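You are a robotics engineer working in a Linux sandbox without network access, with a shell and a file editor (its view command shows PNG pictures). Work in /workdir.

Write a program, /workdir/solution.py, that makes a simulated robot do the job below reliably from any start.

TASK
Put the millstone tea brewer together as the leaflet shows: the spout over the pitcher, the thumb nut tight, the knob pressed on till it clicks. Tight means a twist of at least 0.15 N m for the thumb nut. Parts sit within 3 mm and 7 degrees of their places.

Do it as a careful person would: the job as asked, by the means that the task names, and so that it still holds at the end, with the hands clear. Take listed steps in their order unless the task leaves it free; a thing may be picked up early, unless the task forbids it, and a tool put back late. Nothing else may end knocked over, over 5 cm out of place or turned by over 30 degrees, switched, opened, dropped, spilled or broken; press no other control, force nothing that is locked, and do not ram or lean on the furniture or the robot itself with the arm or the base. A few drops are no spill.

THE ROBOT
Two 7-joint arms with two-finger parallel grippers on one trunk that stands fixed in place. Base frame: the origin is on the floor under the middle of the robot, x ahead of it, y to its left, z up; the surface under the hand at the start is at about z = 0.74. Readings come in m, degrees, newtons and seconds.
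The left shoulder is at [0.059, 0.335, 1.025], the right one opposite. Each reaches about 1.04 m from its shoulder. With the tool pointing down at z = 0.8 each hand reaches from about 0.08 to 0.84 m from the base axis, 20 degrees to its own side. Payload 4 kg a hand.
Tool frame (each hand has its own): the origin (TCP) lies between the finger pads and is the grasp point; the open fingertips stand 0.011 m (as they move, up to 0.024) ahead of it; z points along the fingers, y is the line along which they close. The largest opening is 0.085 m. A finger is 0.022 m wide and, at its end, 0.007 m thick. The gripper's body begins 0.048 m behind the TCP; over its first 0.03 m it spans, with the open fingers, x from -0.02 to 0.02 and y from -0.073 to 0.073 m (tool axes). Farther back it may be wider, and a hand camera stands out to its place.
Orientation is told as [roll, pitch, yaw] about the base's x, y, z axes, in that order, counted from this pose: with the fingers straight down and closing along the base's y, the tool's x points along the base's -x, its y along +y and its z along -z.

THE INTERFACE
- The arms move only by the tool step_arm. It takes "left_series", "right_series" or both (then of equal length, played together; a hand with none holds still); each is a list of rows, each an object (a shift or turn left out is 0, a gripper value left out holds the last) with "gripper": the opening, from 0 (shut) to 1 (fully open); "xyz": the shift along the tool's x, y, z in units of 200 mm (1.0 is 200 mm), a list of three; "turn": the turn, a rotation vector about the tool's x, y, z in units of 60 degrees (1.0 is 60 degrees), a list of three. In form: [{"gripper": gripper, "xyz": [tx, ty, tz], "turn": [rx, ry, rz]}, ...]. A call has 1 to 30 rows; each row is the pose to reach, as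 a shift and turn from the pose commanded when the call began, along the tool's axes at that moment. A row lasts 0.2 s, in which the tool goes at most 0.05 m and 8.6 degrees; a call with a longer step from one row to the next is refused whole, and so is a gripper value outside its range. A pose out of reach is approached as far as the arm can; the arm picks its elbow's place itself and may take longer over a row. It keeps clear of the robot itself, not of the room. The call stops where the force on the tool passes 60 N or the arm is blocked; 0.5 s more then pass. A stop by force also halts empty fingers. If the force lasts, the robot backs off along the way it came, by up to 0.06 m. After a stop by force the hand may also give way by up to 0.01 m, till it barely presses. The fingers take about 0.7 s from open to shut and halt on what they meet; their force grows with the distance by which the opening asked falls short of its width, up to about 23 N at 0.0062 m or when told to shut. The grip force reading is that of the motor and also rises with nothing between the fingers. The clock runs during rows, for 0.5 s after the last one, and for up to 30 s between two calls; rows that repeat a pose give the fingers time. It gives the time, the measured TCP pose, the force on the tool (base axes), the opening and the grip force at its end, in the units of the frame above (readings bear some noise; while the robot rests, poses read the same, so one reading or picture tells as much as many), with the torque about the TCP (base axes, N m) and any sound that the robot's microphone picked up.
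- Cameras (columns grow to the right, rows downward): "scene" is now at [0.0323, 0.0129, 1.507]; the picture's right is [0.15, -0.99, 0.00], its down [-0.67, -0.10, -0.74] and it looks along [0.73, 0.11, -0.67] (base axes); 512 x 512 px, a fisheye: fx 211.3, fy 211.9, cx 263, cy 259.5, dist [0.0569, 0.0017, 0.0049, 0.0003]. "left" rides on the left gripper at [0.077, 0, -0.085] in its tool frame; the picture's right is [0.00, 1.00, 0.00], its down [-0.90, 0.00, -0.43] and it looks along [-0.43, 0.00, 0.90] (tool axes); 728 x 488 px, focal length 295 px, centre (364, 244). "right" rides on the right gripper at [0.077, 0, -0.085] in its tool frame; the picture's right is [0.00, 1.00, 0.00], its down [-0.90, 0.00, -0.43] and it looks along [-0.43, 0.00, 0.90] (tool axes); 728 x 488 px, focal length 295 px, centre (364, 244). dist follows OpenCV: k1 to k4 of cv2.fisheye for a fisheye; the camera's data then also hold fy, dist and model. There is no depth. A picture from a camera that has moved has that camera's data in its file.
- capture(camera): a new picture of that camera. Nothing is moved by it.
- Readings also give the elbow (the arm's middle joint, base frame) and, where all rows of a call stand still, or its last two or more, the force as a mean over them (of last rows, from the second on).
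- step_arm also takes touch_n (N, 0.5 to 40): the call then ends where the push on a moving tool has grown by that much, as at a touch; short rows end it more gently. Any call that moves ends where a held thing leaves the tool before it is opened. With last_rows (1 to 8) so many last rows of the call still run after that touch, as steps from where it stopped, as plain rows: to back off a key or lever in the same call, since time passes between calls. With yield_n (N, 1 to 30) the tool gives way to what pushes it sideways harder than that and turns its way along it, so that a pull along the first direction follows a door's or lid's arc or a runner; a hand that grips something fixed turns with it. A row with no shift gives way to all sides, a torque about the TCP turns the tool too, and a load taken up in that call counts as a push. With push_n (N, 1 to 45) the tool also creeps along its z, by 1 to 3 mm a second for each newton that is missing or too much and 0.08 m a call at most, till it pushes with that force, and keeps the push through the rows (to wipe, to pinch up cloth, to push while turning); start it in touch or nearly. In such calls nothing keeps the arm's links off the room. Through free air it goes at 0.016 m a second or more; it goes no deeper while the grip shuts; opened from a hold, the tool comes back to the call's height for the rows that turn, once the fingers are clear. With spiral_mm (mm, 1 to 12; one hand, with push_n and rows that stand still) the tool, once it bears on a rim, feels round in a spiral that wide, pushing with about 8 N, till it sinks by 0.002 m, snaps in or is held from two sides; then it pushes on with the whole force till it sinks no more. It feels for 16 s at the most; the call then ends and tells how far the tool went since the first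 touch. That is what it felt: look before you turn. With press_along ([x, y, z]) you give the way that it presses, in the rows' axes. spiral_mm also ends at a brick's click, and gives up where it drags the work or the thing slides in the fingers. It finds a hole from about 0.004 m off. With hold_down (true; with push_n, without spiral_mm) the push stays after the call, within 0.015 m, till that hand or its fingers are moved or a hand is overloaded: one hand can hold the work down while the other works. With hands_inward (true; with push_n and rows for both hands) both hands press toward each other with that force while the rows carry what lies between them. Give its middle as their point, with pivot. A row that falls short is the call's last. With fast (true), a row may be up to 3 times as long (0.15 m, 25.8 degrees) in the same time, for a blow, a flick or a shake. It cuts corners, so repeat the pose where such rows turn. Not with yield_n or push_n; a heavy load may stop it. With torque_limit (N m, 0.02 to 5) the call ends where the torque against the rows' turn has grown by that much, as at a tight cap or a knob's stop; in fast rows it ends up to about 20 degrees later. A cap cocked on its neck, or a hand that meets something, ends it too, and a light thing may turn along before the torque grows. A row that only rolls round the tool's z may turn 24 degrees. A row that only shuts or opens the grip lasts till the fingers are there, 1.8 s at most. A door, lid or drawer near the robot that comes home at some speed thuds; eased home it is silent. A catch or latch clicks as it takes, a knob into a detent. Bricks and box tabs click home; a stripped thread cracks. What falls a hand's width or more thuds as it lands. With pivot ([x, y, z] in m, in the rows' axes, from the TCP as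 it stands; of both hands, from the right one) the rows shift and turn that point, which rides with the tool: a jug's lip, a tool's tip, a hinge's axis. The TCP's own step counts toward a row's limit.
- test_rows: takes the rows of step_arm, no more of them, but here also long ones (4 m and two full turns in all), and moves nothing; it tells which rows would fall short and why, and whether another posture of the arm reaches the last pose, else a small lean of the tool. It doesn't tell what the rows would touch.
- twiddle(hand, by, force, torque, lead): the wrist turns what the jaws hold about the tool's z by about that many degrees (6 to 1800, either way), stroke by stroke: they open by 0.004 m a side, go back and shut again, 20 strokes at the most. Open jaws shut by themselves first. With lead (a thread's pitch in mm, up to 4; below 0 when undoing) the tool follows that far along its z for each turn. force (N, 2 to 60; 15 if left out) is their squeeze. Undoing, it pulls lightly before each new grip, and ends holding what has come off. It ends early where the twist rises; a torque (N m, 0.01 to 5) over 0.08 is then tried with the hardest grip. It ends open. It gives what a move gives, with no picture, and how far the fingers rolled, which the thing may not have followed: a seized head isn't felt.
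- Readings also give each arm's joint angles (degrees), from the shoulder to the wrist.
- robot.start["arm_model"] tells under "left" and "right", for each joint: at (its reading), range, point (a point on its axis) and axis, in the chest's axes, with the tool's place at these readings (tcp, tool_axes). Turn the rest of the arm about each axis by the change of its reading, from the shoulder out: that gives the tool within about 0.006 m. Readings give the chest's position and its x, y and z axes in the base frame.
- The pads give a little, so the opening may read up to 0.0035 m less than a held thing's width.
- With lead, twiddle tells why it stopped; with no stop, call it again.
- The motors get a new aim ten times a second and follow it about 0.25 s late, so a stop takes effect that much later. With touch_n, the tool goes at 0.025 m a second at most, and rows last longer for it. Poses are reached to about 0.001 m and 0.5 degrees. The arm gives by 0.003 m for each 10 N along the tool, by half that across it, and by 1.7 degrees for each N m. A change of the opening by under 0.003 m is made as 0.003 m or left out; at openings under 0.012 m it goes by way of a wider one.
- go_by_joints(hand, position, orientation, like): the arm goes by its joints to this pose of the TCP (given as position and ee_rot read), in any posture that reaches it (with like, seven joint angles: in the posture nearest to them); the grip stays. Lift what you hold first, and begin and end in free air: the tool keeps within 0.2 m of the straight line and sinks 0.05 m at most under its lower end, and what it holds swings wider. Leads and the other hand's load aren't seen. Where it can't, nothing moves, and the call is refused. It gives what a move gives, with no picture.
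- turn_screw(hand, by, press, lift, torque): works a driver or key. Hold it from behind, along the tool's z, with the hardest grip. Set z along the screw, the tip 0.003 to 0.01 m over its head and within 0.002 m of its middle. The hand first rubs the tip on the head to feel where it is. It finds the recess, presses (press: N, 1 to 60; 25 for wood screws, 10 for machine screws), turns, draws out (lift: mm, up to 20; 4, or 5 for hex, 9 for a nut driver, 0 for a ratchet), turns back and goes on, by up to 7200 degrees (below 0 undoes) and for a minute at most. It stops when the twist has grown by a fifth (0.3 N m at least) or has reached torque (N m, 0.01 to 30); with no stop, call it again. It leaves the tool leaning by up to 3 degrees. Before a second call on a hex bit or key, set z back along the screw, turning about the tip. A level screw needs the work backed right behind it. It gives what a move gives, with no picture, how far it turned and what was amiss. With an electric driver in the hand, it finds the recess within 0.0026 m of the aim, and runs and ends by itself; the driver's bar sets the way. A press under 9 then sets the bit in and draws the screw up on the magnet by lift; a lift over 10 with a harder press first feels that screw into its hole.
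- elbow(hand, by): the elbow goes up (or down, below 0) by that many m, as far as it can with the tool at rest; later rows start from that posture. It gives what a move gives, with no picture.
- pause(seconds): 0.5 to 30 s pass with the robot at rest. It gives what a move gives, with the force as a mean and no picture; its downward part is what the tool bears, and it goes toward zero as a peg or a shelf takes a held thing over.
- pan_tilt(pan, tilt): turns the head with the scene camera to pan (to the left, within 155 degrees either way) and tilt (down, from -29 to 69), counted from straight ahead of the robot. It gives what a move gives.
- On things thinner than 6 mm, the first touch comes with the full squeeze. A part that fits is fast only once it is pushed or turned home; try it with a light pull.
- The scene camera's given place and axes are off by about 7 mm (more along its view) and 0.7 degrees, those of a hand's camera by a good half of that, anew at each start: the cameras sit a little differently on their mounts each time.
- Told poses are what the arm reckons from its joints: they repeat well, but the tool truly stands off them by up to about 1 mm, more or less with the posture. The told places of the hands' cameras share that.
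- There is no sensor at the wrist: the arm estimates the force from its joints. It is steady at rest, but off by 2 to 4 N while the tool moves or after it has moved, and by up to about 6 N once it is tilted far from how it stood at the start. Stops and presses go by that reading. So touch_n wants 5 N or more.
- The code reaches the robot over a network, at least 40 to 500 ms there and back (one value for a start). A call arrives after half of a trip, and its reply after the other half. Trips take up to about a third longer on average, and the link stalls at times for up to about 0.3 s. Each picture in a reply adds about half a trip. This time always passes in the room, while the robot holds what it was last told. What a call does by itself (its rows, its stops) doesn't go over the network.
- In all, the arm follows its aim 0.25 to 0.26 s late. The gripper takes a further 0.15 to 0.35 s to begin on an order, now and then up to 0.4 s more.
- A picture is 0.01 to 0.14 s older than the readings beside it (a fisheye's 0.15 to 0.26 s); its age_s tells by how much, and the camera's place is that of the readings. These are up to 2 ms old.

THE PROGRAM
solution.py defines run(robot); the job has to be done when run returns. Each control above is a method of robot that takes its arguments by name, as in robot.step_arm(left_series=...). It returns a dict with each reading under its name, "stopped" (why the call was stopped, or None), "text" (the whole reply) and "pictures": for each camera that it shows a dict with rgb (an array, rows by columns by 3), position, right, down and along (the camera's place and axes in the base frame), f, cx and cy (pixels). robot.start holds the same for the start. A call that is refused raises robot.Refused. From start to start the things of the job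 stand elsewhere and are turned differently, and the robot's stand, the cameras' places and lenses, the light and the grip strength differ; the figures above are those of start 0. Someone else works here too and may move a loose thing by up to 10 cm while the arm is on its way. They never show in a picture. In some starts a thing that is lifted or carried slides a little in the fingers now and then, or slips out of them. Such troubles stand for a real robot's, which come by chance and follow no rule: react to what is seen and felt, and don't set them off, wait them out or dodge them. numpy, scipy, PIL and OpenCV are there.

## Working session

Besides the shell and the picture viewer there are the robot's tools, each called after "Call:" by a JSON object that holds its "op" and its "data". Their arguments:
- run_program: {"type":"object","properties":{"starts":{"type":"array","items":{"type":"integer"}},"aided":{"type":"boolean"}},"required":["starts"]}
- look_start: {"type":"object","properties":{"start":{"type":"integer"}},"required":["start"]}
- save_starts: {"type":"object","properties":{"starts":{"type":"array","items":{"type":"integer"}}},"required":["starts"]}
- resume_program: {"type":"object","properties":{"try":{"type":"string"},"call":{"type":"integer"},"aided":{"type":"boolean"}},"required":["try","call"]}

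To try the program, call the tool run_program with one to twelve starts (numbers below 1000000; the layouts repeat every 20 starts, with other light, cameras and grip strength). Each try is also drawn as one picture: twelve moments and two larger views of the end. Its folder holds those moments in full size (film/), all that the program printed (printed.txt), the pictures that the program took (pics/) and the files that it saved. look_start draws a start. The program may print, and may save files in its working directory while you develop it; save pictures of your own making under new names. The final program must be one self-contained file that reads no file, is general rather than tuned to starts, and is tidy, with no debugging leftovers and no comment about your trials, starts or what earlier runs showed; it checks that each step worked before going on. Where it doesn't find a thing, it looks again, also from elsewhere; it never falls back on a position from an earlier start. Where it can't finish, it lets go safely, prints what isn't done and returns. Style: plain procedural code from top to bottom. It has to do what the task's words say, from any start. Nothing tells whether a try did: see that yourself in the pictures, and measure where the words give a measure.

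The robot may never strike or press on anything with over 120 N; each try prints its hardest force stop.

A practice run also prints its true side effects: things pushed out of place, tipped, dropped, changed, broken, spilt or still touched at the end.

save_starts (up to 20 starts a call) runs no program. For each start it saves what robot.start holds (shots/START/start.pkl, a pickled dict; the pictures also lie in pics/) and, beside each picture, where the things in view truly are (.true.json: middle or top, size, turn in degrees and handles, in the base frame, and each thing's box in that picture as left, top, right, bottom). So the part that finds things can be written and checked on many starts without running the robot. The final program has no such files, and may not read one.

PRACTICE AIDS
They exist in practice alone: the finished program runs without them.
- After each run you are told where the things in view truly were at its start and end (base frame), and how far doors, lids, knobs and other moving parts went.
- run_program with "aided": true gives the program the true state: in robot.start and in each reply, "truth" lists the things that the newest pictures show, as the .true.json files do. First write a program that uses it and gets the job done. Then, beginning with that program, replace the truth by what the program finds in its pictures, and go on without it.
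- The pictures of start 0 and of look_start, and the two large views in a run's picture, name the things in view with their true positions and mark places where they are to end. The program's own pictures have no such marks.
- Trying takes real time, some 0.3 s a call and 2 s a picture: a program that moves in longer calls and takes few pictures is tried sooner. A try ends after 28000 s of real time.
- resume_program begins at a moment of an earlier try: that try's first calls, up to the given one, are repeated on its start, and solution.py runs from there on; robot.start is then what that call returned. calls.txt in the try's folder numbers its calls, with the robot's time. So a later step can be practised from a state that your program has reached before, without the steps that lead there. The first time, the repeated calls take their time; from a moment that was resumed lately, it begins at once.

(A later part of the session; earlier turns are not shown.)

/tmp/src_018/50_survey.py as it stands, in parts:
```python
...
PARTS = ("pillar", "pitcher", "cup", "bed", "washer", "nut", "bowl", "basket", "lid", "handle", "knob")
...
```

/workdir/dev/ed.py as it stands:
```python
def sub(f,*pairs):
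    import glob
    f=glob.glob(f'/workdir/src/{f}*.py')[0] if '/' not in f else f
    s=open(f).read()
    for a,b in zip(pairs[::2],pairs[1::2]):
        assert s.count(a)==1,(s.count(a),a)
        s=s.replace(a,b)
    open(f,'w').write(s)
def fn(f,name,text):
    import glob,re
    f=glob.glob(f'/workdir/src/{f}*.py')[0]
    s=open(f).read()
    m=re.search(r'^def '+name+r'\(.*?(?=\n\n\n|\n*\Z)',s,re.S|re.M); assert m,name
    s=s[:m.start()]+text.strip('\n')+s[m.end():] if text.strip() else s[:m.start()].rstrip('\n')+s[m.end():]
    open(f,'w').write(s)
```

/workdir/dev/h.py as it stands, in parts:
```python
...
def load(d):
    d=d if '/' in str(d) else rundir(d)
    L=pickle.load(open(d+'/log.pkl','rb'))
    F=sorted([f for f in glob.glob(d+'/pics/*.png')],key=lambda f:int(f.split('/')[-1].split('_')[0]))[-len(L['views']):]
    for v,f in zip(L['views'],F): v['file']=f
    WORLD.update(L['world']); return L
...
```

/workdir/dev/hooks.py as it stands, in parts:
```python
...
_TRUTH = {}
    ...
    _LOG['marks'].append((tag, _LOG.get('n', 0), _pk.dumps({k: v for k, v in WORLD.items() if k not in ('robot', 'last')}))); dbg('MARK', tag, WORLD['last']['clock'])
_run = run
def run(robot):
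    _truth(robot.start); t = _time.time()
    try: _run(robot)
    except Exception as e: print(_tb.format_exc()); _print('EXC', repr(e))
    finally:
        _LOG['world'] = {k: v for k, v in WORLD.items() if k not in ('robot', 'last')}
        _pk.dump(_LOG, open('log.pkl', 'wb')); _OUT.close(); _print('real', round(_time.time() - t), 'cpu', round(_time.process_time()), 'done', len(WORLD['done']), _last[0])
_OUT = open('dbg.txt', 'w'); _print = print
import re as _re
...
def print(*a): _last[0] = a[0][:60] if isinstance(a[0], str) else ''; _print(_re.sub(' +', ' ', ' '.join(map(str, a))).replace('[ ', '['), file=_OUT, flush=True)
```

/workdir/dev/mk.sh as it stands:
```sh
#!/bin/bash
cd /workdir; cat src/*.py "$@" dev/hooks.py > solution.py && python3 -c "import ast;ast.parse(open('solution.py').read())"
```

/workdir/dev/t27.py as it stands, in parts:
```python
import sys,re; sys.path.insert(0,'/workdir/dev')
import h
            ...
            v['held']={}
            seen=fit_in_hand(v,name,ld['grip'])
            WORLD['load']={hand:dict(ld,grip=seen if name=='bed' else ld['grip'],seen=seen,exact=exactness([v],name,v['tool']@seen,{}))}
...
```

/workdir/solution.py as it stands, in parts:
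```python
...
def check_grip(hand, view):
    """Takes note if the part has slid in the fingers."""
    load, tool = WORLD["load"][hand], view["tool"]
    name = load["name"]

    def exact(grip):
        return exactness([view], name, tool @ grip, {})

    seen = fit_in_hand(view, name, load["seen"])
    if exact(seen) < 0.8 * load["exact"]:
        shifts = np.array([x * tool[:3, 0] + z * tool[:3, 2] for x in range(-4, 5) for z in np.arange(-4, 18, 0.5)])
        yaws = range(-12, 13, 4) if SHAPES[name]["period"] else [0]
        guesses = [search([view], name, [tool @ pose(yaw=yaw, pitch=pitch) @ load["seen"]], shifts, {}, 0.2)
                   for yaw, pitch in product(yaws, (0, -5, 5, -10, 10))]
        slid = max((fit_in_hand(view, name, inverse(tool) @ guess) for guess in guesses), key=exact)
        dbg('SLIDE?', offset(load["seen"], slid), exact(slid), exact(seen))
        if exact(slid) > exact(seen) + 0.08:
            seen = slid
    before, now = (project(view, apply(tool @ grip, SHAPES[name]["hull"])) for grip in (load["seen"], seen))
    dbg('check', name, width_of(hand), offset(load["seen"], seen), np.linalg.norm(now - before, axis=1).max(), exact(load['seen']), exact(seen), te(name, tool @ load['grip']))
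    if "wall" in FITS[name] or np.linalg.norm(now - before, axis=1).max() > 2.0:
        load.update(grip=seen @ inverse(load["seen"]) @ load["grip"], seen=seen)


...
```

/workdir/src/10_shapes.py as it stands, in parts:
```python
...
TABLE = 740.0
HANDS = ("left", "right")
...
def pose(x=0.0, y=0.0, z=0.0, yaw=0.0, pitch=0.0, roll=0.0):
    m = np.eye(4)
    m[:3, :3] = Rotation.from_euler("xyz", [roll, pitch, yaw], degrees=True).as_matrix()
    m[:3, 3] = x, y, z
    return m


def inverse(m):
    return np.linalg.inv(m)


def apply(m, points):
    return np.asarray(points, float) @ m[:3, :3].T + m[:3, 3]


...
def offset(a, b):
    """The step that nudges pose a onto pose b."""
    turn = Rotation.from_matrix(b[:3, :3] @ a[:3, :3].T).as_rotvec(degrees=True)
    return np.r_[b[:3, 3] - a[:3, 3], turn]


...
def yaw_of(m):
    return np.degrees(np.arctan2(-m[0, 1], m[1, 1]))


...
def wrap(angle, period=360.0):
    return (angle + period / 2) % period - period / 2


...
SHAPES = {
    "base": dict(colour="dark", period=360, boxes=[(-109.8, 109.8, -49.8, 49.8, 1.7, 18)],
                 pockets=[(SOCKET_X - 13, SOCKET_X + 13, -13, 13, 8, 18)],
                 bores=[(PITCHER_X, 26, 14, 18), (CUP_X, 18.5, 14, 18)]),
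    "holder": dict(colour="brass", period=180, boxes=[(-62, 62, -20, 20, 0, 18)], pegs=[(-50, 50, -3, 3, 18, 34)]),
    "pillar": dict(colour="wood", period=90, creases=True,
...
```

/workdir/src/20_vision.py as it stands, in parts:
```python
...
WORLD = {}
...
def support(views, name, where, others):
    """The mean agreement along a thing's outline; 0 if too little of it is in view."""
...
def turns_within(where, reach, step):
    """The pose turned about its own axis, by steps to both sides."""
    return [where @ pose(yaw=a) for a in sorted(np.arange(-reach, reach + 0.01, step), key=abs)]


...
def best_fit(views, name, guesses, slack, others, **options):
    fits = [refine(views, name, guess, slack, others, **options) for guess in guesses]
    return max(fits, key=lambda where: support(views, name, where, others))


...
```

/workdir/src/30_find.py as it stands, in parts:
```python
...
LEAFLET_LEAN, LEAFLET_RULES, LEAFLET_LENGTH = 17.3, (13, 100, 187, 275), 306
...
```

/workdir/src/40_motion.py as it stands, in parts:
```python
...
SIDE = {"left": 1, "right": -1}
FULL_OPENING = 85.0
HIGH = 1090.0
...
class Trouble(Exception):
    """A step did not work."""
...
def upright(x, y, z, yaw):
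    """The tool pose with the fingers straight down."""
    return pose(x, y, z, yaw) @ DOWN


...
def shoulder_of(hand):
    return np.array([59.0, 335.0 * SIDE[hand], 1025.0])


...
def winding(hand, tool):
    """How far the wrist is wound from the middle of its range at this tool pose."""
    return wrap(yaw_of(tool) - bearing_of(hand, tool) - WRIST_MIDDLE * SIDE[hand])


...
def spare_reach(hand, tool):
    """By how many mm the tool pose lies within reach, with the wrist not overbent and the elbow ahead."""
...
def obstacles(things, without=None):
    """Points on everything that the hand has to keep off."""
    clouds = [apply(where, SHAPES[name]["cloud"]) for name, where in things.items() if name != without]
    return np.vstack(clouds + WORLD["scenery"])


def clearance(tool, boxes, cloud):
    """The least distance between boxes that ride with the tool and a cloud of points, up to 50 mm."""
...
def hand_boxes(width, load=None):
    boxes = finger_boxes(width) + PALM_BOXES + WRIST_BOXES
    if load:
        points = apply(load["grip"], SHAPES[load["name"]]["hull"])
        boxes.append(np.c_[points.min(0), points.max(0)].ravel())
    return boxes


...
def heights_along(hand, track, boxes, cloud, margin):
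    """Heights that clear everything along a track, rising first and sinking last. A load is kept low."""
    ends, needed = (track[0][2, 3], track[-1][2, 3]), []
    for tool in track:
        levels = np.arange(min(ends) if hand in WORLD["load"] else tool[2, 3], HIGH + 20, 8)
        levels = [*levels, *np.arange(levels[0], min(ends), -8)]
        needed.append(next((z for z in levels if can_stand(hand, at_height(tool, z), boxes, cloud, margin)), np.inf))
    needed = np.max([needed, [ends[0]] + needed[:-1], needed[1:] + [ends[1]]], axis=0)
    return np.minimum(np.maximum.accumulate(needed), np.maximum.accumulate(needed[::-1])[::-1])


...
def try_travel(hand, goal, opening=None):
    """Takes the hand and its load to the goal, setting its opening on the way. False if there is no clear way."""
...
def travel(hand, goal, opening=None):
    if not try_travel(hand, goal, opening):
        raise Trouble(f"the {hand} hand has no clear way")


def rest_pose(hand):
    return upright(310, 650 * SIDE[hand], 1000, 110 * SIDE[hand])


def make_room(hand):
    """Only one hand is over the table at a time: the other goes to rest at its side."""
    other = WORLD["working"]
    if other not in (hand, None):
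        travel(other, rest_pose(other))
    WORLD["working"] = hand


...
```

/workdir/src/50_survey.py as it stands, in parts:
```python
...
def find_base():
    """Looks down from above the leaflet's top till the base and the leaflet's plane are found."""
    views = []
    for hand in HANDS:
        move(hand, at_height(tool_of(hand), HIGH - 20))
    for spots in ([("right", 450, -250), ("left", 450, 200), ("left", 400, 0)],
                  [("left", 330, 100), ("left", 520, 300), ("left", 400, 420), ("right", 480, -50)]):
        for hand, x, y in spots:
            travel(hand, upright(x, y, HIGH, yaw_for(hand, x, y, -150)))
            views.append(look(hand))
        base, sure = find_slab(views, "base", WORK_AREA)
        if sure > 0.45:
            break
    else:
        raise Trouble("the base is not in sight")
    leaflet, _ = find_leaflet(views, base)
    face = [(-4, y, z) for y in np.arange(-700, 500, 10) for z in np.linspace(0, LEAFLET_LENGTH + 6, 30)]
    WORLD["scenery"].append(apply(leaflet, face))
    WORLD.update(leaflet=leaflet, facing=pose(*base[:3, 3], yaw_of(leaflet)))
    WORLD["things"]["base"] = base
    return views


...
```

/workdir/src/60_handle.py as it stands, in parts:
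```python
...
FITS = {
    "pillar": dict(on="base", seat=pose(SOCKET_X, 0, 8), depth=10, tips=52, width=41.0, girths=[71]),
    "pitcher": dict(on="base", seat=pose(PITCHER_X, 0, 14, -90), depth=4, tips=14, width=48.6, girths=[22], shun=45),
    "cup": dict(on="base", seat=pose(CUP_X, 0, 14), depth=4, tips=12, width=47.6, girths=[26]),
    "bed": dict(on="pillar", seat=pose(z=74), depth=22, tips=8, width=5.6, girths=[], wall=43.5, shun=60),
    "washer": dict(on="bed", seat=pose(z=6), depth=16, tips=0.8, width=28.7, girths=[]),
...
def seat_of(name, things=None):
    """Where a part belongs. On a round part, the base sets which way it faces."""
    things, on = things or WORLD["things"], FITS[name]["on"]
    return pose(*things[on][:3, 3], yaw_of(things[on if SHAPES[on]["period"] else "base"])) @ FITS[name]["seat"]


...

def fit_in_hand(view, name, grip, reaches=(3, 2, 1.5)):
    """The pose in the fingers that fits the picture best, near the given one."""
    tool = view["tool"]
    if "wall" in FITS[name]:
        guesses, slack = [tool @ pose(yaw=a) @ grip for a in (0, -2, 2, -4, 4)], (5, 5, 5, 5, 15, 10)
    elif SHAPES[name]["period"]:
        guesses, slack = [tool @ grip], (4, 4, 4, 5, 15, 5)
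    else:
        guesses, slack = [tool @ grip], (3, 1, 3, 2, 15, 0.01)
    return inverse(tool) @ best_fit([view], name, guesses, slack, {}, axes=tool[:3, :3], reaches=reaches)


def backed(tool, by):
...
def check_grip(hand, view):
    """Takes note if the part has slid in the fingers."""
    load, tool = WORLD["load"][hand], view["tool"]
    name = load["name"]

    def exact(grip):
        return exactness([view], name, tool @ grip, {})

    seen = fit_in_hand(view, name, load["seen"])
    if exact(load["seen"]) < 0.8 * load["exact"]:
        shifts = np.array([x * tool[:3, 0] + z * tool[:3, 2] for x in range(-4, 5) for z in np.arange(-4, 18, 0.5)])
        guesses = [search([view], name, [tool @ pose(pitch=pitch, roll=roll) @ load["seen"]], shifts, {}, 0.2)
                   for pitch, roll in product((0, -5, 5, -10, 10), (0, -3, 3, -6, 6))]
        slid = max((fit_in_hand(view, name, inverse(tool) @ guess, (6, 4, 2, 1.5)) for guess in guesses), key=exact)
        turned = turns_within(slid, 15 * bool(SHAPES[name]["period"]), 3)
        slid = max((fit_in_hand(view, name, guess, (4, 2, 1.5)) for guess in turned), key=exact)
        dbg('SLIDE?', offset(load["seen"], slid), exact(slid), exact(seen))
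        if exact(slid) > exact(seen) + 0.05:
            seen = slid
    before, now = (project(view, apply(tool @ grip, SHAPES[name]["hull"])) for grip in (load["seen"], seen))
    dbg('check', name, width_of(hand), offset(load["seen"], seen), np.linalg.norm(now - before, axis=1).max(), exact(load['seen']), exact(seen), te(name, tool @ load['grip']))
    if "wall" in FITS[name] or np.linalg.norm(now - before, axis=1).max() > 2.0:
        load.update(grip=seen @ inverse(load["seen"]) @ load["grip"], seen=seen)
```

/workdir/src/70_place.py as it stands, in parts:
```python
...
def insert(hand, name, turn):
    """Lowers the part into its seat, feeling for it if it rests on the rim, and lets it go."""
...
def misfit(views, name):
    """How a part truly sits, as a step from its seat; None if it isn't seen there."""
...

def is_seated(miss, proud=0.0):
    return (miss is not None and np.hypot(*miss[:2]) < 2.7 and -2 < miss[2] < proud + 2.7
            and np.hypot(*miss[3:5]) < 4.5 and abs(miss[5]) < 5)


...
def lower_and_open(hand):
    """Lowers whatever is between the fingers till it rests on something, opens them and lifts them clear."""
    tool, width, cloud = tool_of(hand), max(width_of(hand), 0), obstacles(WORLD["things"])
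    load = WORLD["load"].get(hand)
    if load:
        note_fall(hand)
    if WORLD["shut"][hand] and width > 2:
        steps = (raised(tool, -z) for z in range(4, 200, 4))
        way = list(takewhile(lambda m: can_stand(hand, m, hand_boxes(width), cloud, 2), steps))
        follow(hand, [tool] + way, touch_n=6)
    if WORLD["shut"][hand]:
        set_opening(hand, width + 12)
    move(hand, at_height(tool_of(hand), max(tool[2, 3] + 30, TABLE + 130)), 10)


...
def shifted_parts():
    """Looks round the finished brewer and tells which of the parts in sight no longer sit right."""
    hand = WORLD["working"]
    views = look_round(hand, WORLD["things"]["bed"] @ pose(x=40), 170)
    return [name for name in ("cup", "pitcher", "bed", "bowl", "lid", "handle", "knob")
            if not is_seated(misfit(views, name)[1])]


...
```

```bash
cd /workdir && cat > /tmp/e.py <<'EOF'
import sys; sys.path.insert(0,'/workdir/dev')
from ed import *
fn('60','fit_in_hand','''
def fit_in_hand(view, name, grip, reaches=(3, 2, 1.5)):
    """The pose in the fingers that fits the picture best, near the given one."""
    tool = view["tool"]
    if "wall" in FITS[name]:
        guesses, slack = [tool @ pose(yaw=a) @ grip for a in (0, -2, 2, -4, 4)], (5, 5, 5, 5, 15, 10)
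    elif "boxes" in SHAPES[name]:
        guesses, slack = turns_within(tool @ grip, 9, 3), (4, 4, 4, 5, 15, 5)
    else:
        guesses, slack = [tool @ grip], (3, 1, 3, 1, 15, 3 if SHAPES[name]["period"] else 0.01)
    return inverse(tool) @ best_fit([view], name, guesses, slack, {}, axes=tool[:3, :3], reaches=reaches)
''')
sub('60','''        slid = max((fit_in_hand(view, name, inverse(tool) @ guess, (6, 4, 2, 1.5)) for guess in guesses), key=exact)
        turned = turns_within(slid, 15 * bool(SHAPES[name]["period"]), 3)
        slid = max((fit_in_hand(view, name, guess, (4, 2, 1.5)) for guess in turned), key=exact)
''','''        guesses.sort(key=lambda guess: -support([view], name, guess, {}))
        slid = max((fit_in_hand(view, name, inverse(tool) @ guess, (6, 4, 2, 1.5)) for guess in guesses[:8]), key=exact)
''','exact(slid) > exact(seen) + 0.05','exact(slid) > exact(seen) + 0.11','exact(load["seen"]) < 0.8 * load["exact"]','exact(seen) < 0.8 * load["exact"]')
EOF
python3 /tmp/e.py; (python3 dev/t27.py runs/019_start2* > /tmp/o1 & python3 dev/t27.py runs/019_start3* runs/015_start5 > /tmp/o2; wait; cat /tmp/o1 /tmp/o2 | grep "start\|pillar\|bowl\|pitcher"); grep "inspect pitcher" runs/019_*/dbg.txt | cut -c6-140; sed -n '/MARK handle/,/MARK knob/p' runs/019_start38/dbg.txt | cut -c1-260 | head -8
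```

```text
019_start22 14 pillar [-1.   0.3  0.3 -0.3 -4.6] 0
    019_start27 82 lid [ -1.7  -1.1   3.1   2.9 -10.5   0.3] [0.48 0.41 0.6 ]
    019_start28 69 bowl [ 0.3 -0.1  3.  -0.2  0.8  3.5] [0.54 0.36 0.56]
    019_start29 17 pillar [-0.1  5.5 -1.5 -4.3  0.1  1.3] [0.42 0.26 0.52]
    019_start29 18 pillar [ 5.3  3.9 -1.1 -2.8  4.1 -0.2] [0.4  0.28 0.52]
pillar 21 [0.45 0.44 0.31 0.46 1.33]
pitcher 14 [0.51 0.47 0.34 0.28 1.37]
bowl 19 [0.45 0.44 0.45 0.38 0.44]
    019_start30 56 washer [-4.2 -0.7  3.6  3.   1.1 -0. ] [0.39 0.31 0.51]
019_start33 63 nut [-0.4  0.8  2.2 -1.5  0. ] 0
019_start35 17 pillar [ 0.3 -0.8  0.3  0.8  3.6] 1
    019_start35 18 pillar [ 4.3 -1.6 -1.1  1.2  3.2 -1. ] [0.5  0.35 0.53]
    015_start5 65 bowl [-1.8 -0.1  5.6  0.2 -1.   6.2] [0.51 0.33 0.52]
015_start5 79 bowl [ 0.8 -1.3  0.2 -0.4 -6.8] 0
015_start5 80 bowl [ 1.3 -0.9 -0.1 -0.1 -6.3] 0
pillar 12 [0.63 0.31 0.39 0.34 1.97]
pitcher 13 [0.5  0.31 0.28 0.33 1.38]
bowl 19 [0.51 0.65 0.57 0.39 2.15]
019_start21/dbg.txt:#114 v24 inspect pitcher [-0.5 -0.6 -1.3 -1.5 0.8 2.1] 0.67 TE [-0.4 -0.4 1.3] t0 y-1
019_start22/dbg.txt:#117 v24 inspect pitcher [1.6 -2. 1.5 -1.5 -1.5 -1. ] 0.62 TE [-0.3 2.8 -1.5] t0 y3
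019_start22/dbg.txt:#507 v106 inspect pitcher [-0.2 0.6 0.6 1. -0.5 3.6] 0.67 TE [1.1 1.2 -0.6] t0 y-2
019_start23/dbg.txt:#114 v24 inspect pitcher [0.6 -0.3 -1.5 -1.2 -0.3 5.9] 0.63 TE [0.5 -0.7 1.5] t0 y-4
019_start23/dbg.txt:#130 v28 inspect pitcher [0.2 -0.6 -1.6 -0. 0. 3.4] 0.67 TE [0.7 -0. 1.6] t0 y-1
019_start23/dbg.txt:#519 v110 inspect pitcher [1.1 0.8 -0.4 1.8 -0.6 2.2] 0.66 TE [0.3 -0.5 0.4] t0 y-0
019_start24/dbg.txt:#192 v39 inspect pitcher [0.6 0.4 -0.1 0. -0.2 0.5] 0.57 TE [-0.7 -0.7 0.1] t0 y-2
019_start24/dbg.txt:#633 v132 inspect pitcher [0.7 0.7 1. 0.8 -0.6 -1. ] 0.63 TE [0.5 -0.4 -1. ] t0 y-0
019_start27/dbg.txt:#114 v24 inspect pitcher [0.6 0.8 -0.6 0.8 -0.8 0.7] 0.62 TE [-0.2 -0.9 0.6] t0 y-1
019_start27/dbg.txt:#502 v106 inspect pitcher [0.4 1.5 1.8 1.7 -0.7 -0.1] 0.65 TE [0.1 -1.2 -1.8] t0 y-0
019_start28/dbg.txt:#137 v28 inspect pitcher [0.1 -0.6 0.5 -0.1 -0.6 -1.8] 0.63 TE [0.8 0.8 -0.5] t0 y1
019_start28/dbg.txt:#598 v123 inspect pitcher [0.4 0.4 -0.3 1.4 -0.4 -0.7] 0.7 TE [0.4 0.6 0.3] t0 y-0
019_start29/dbg.txt:#231 v46 inspect pitcher [0.2 0.4 -1.1 0.6 -0.4 4.7] 0.54 TE [0.2 -1.3 1.1] t0 y-3
019_start29/dbg.txt:#636 v131 inspect pitcher [-0.2 0.8 -1. 2. -0.6 5.4] 0.58 TE [1. -1. 1.] t0 y-3
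019_start30/dbg.txt:#139 v28 inspect pitcher [0.1 -0.3 0.2 0.6 -0.5 1.2] 0.69 TE [0.4 -0.2 -0.2] t0 y0
019_start30/dbg.txt:#618 v127 inspect pitcher [0.6 0.7 1.4 0.8 -0.6 2.6] 0.73 TE [0.1 -0.5 -1.4] t0 y-1
019_start33/dbg.txt:#139 v28 inspect pitcher [1.1 -0.1 -0.4 -0.1 -0.8 1.8] 0.69 TE [-0.6 0.1 0.5] t0 y-1
019_start33/dbg.txt:#557 v116 inspect pitcher [0.9 -0.1 0.7 0.6 -1.2 1.4] 0.59 TE [0.2 0.4 -0.7] t0 y-1
019_start35/dbg.txt:#139 v28 inspect pitcher [2.1 -0.3 0.2 -0.8 -1.7 2.5] 0.68 TE [-0.7 -0.1 -0.2] t0 y-1
019_start35/dbg.txt:#543 v114 inspect pitcher [0.2 1.3 1.8 1.7 -0.1 -0.1] 0.66 TE [0.7 -0.7 -1.8] t0 y1
019_start36/dbg.txt:#161 v32 inspect pitcher [1. 0.1 0.3 -0.1 -0.3 1.2] 0.67 TE [-0.1 0.1 -0.3] t0 y-3
019_start36/dbg.txt:#578 v120 inspect pitcher [0.4 2.3 -1.5 3. 0.7 0.3] 0.66 TE [0.2 -0.9 1.5] t0 y-2
019_start38/dbg.txt:#143 v30 inspect pitcher [0.4 -0. -0.5 0.2 0.5 2.5] 0.67 TE [0.2 -0.1 0.5] t0 y-2
019_start38/dbg.txt:#596 v124 inspect pitcher [0.4 1.5 -1.6 3.1 0.1 2.8] 0.66 TE [0.1 -1.3 1.6] t0 y-2
#434 v90 MARK handle 659.6
#442 v92 relocate handle [321.6 146.3 739.9 -0.4 0. ] 0.79 [0.5 -0.4 -0. ] TE [-0.6 0.7 -0.8] t0 y0
 #445 step_arm {} [0.3138, 0.1434, 0.7989] [0.3, -1.9, 1.9] [0.22, 0.34, 0.25] 0.0324 left hand out of reach, approached as far as the arm can: row 2 (row 2: the arm would meet the robot's body; short by 0.004 m and 0.0 degrees)
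the left hand does not get to the handle; trying again
#455 v94 relocate handle [321.4 146.2 739.9 -0.4 0. ] 0.77 [-0.2 -0.1 0. ] TE [-0.4 0.8 -0.8] t0 y0
#461 v95 grip handle 14.4 [-0. -0.5 0.2 0.2 -0.2 -0. ] [-0.5 -0. 0.8 0.3 -0.2 0. ] 0.62 [313.6 143.6 794.8 18.5 145. ]
#466 v96 check handle 14.4 [0.3 0. 0.6 0. 0.2 -0. ] 1.36 0.39 0.64 TE [-0.4 -0.2 -0.6] t1 y0
#478 v98 relocate handle [300.1 154.1 739.6 30. 0. ] 0.79 [0.1 -0.4 0. ] TE [-1.1 0.9 -0.5] t0 y-0
```

```bash
cd /workdir && cat > /tmp/e.py <<'EOF'
import sys; sys.path.insert(0,'/workdir/dev')
from ed import *
sub('40','''        levels = np.arange(min(ends) if hand in WORLD["load"] else tool[2, 3], HIGH + 20, 8)
''','''        levels = np.arange(min(ends) if hand in WORLD["load"] else tool[2, 3], max(HIGH, *ends) + 20, 8)
''','''def rest_pose(hand):
    return upright(310, 650 * SIDE[hand], 1000, 110 * SIDE[hand])
''','''def rest_poses(hand):
    """Tool poses beside the robot, those well clear of the wall first."""
    poses = [pose(*shoulder_of(hand)[:2], yaw=bearing * SIDE[hand]) @ upright(out, 0, z, 60 * SIDE[hand])
             for out, z, bearing in [(320, 960, 60), (300, 950, 80), (400, 1000, 50)]]
    return sorted(poses, key=lambda tool: clearance(tool, hand_boxes(FULL_OPENING), obstacles({})) < 40)
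''','''    if other not in (hand, None):
        travel(other, rest_pose(other))
''','''    if other not in (hand, None) and not any(try_travel(other, tool) for tool in rest_poses(other)):
        raise Trouble(f"the {other} hand can't make room")
''')
sub('50','''    face = [(-4, y, z) for y in np.arange(-700, 500, 10) for z in np.linspace(0, LEAFLET_LENGTH + 6, 30)]
    WORLD["scenery"].append(apply(leaflet, face))
''','''    face = [(-4, y, z) for y in np.arange(-700, 500, 10) for z in np.linspace(0, LEAFLET_LENGTH + 6, 30)]
    wall = [(10, y, z) for y in np.arange(-1000, 1000, 40) for z in np.arange(-280, 480, 40)]
    WORLD["scenery"] += [apply(leaflet, face), apply(leaflet @ pose(z=LEAFLET_LENGTH, pitch=-LEAFLET_LEAN), wall)]
''')
fn('70','is_seated','''
def is_seated(miss, proud=0.0, leeway=1.0):
    if miss is None:
        return False
    x, y, z, roll, pitch, yaw = miss / leeway
    return np.hypot(x, y) < 2.7 and -2.7 < z < proud + 2.7 and np.hypot(roll, pitch) < 4.5 and abs(yaw) < 5.5
''')
sub('70','is_seated(misfit(views, name)[1])]','is_seated(misfit(views, name)[1], leeway=1.5)]',
'max(tool[2, 3] + 30, TABLE + 130))','np.clip(tool[2, 3] + 30, TABLE + 130, HIGH))')
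sub('/workdir/dev/hooks.py',"_run = run\n",'''def _judge():
    T = {n: pose(1000 * t['centre'][0], 1000 * t['centre'][1], 1000 * t['foot_top_z'][0], t['yaw']) @ pose(x=-{'bed': 12.4, 'bowl': 11.5}.get(n, 0)) for n, t in _TRUTH.items()}
    if 'base' not in T: return ''
    N, bad = {'base': T['base']}, []
    for n in PARTS:
        N[n] = seat_of(n, N); e = offset(N[n], T[n])[:3]; y = wrap(yaw_of(T[n]) - yaw_of(N[n]), SHAPES[n]['period'] or 1e-3)
        if np.linalg.norm(e) > 2.3 or abs(y) > 4.5 or _TRUTH[n]['tilt'] > 3: bad.append('%s %s y%.0f t%.0f' % (n, e, y, _TRUTH[n]['tilt']))
    return 'JUDGE ' + ('; '.join(bad[:4]) or 'ok')
_run = run
''',"_last[0])\n_OUT","_last[0], _judge())\n_OUT")
EOF
python3 /tmp/e.py; dev/mk.sh; cat > /tmp/a.py <<'EOF'
import sys; sys.path.insert(0,'/workdir/dev')
from h import *
L=load('runs/019_start21'); lf=WORLD['leaflet']; W=lf @ pose(z=LEAFLET_LENGTH, pitch=-LEAFLET_LEAN)
print(W, apply(inverse(W),[[321,582,1064],[316,596,1083]]))
for hand in HANDS:
  for t in rest_poses(hand): print(t[:3,3],apply(inverse(W),t[:3,3]),spare_reach(hand,t),winding(hand,t))
EOF
python3 /tmp/a.py
```

```text
[[   0.68   -0.73    0.    695.36]
 [   0.73    0.68    0.    228.34]
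 [  -0.      0.      1.   1032.16]
 [   0.      0.      0.      1.  ]] [[  3.33 514.99  31.84]
 [ 10.16 528.19  50.84]]
[219.   612.13 960.  ] [-44.2  610.13 -72.16] 38.487368052960164 -113.00000000000003
[111.09 630.44 950.  ] [-104.39  701.54  -82.16] 33.50778697563324 -113.0
[ 316.12  641.42 1000.  ] [ 43.46 559.08 -32.16] 60.593229897509104 -113.0
[ 219.   -612.13  960.  ] [-939.56 -224.81  -72.16] 38.487368052960164 113.0
[ 111.09 -630.44  950.  ] [-1026.55  -158.38   -82.16] 33.50778697563324 113.0
[ 316.12 -641.42 1000.  ] [-894.75 -315.81  -32.16] 60.593229897509104 113.0
```

```bash
cd /workdir && cat > /tmp/e.py <<'EOF'
import sys; sys.path.insert(0,'/workdir/dev')
from ed import *
sub('40','key=lambda tool: clearance(tool, hand_boxes(FULL_OPENING), obstacles({})) < 40)','key=lambda tool: -clearance(tool, hand_boxes(FULL_OPENING), obstacles({})))')
EOF
python3 /tmp/e.py; dev/mk.sh
```

```text
(no output)
```

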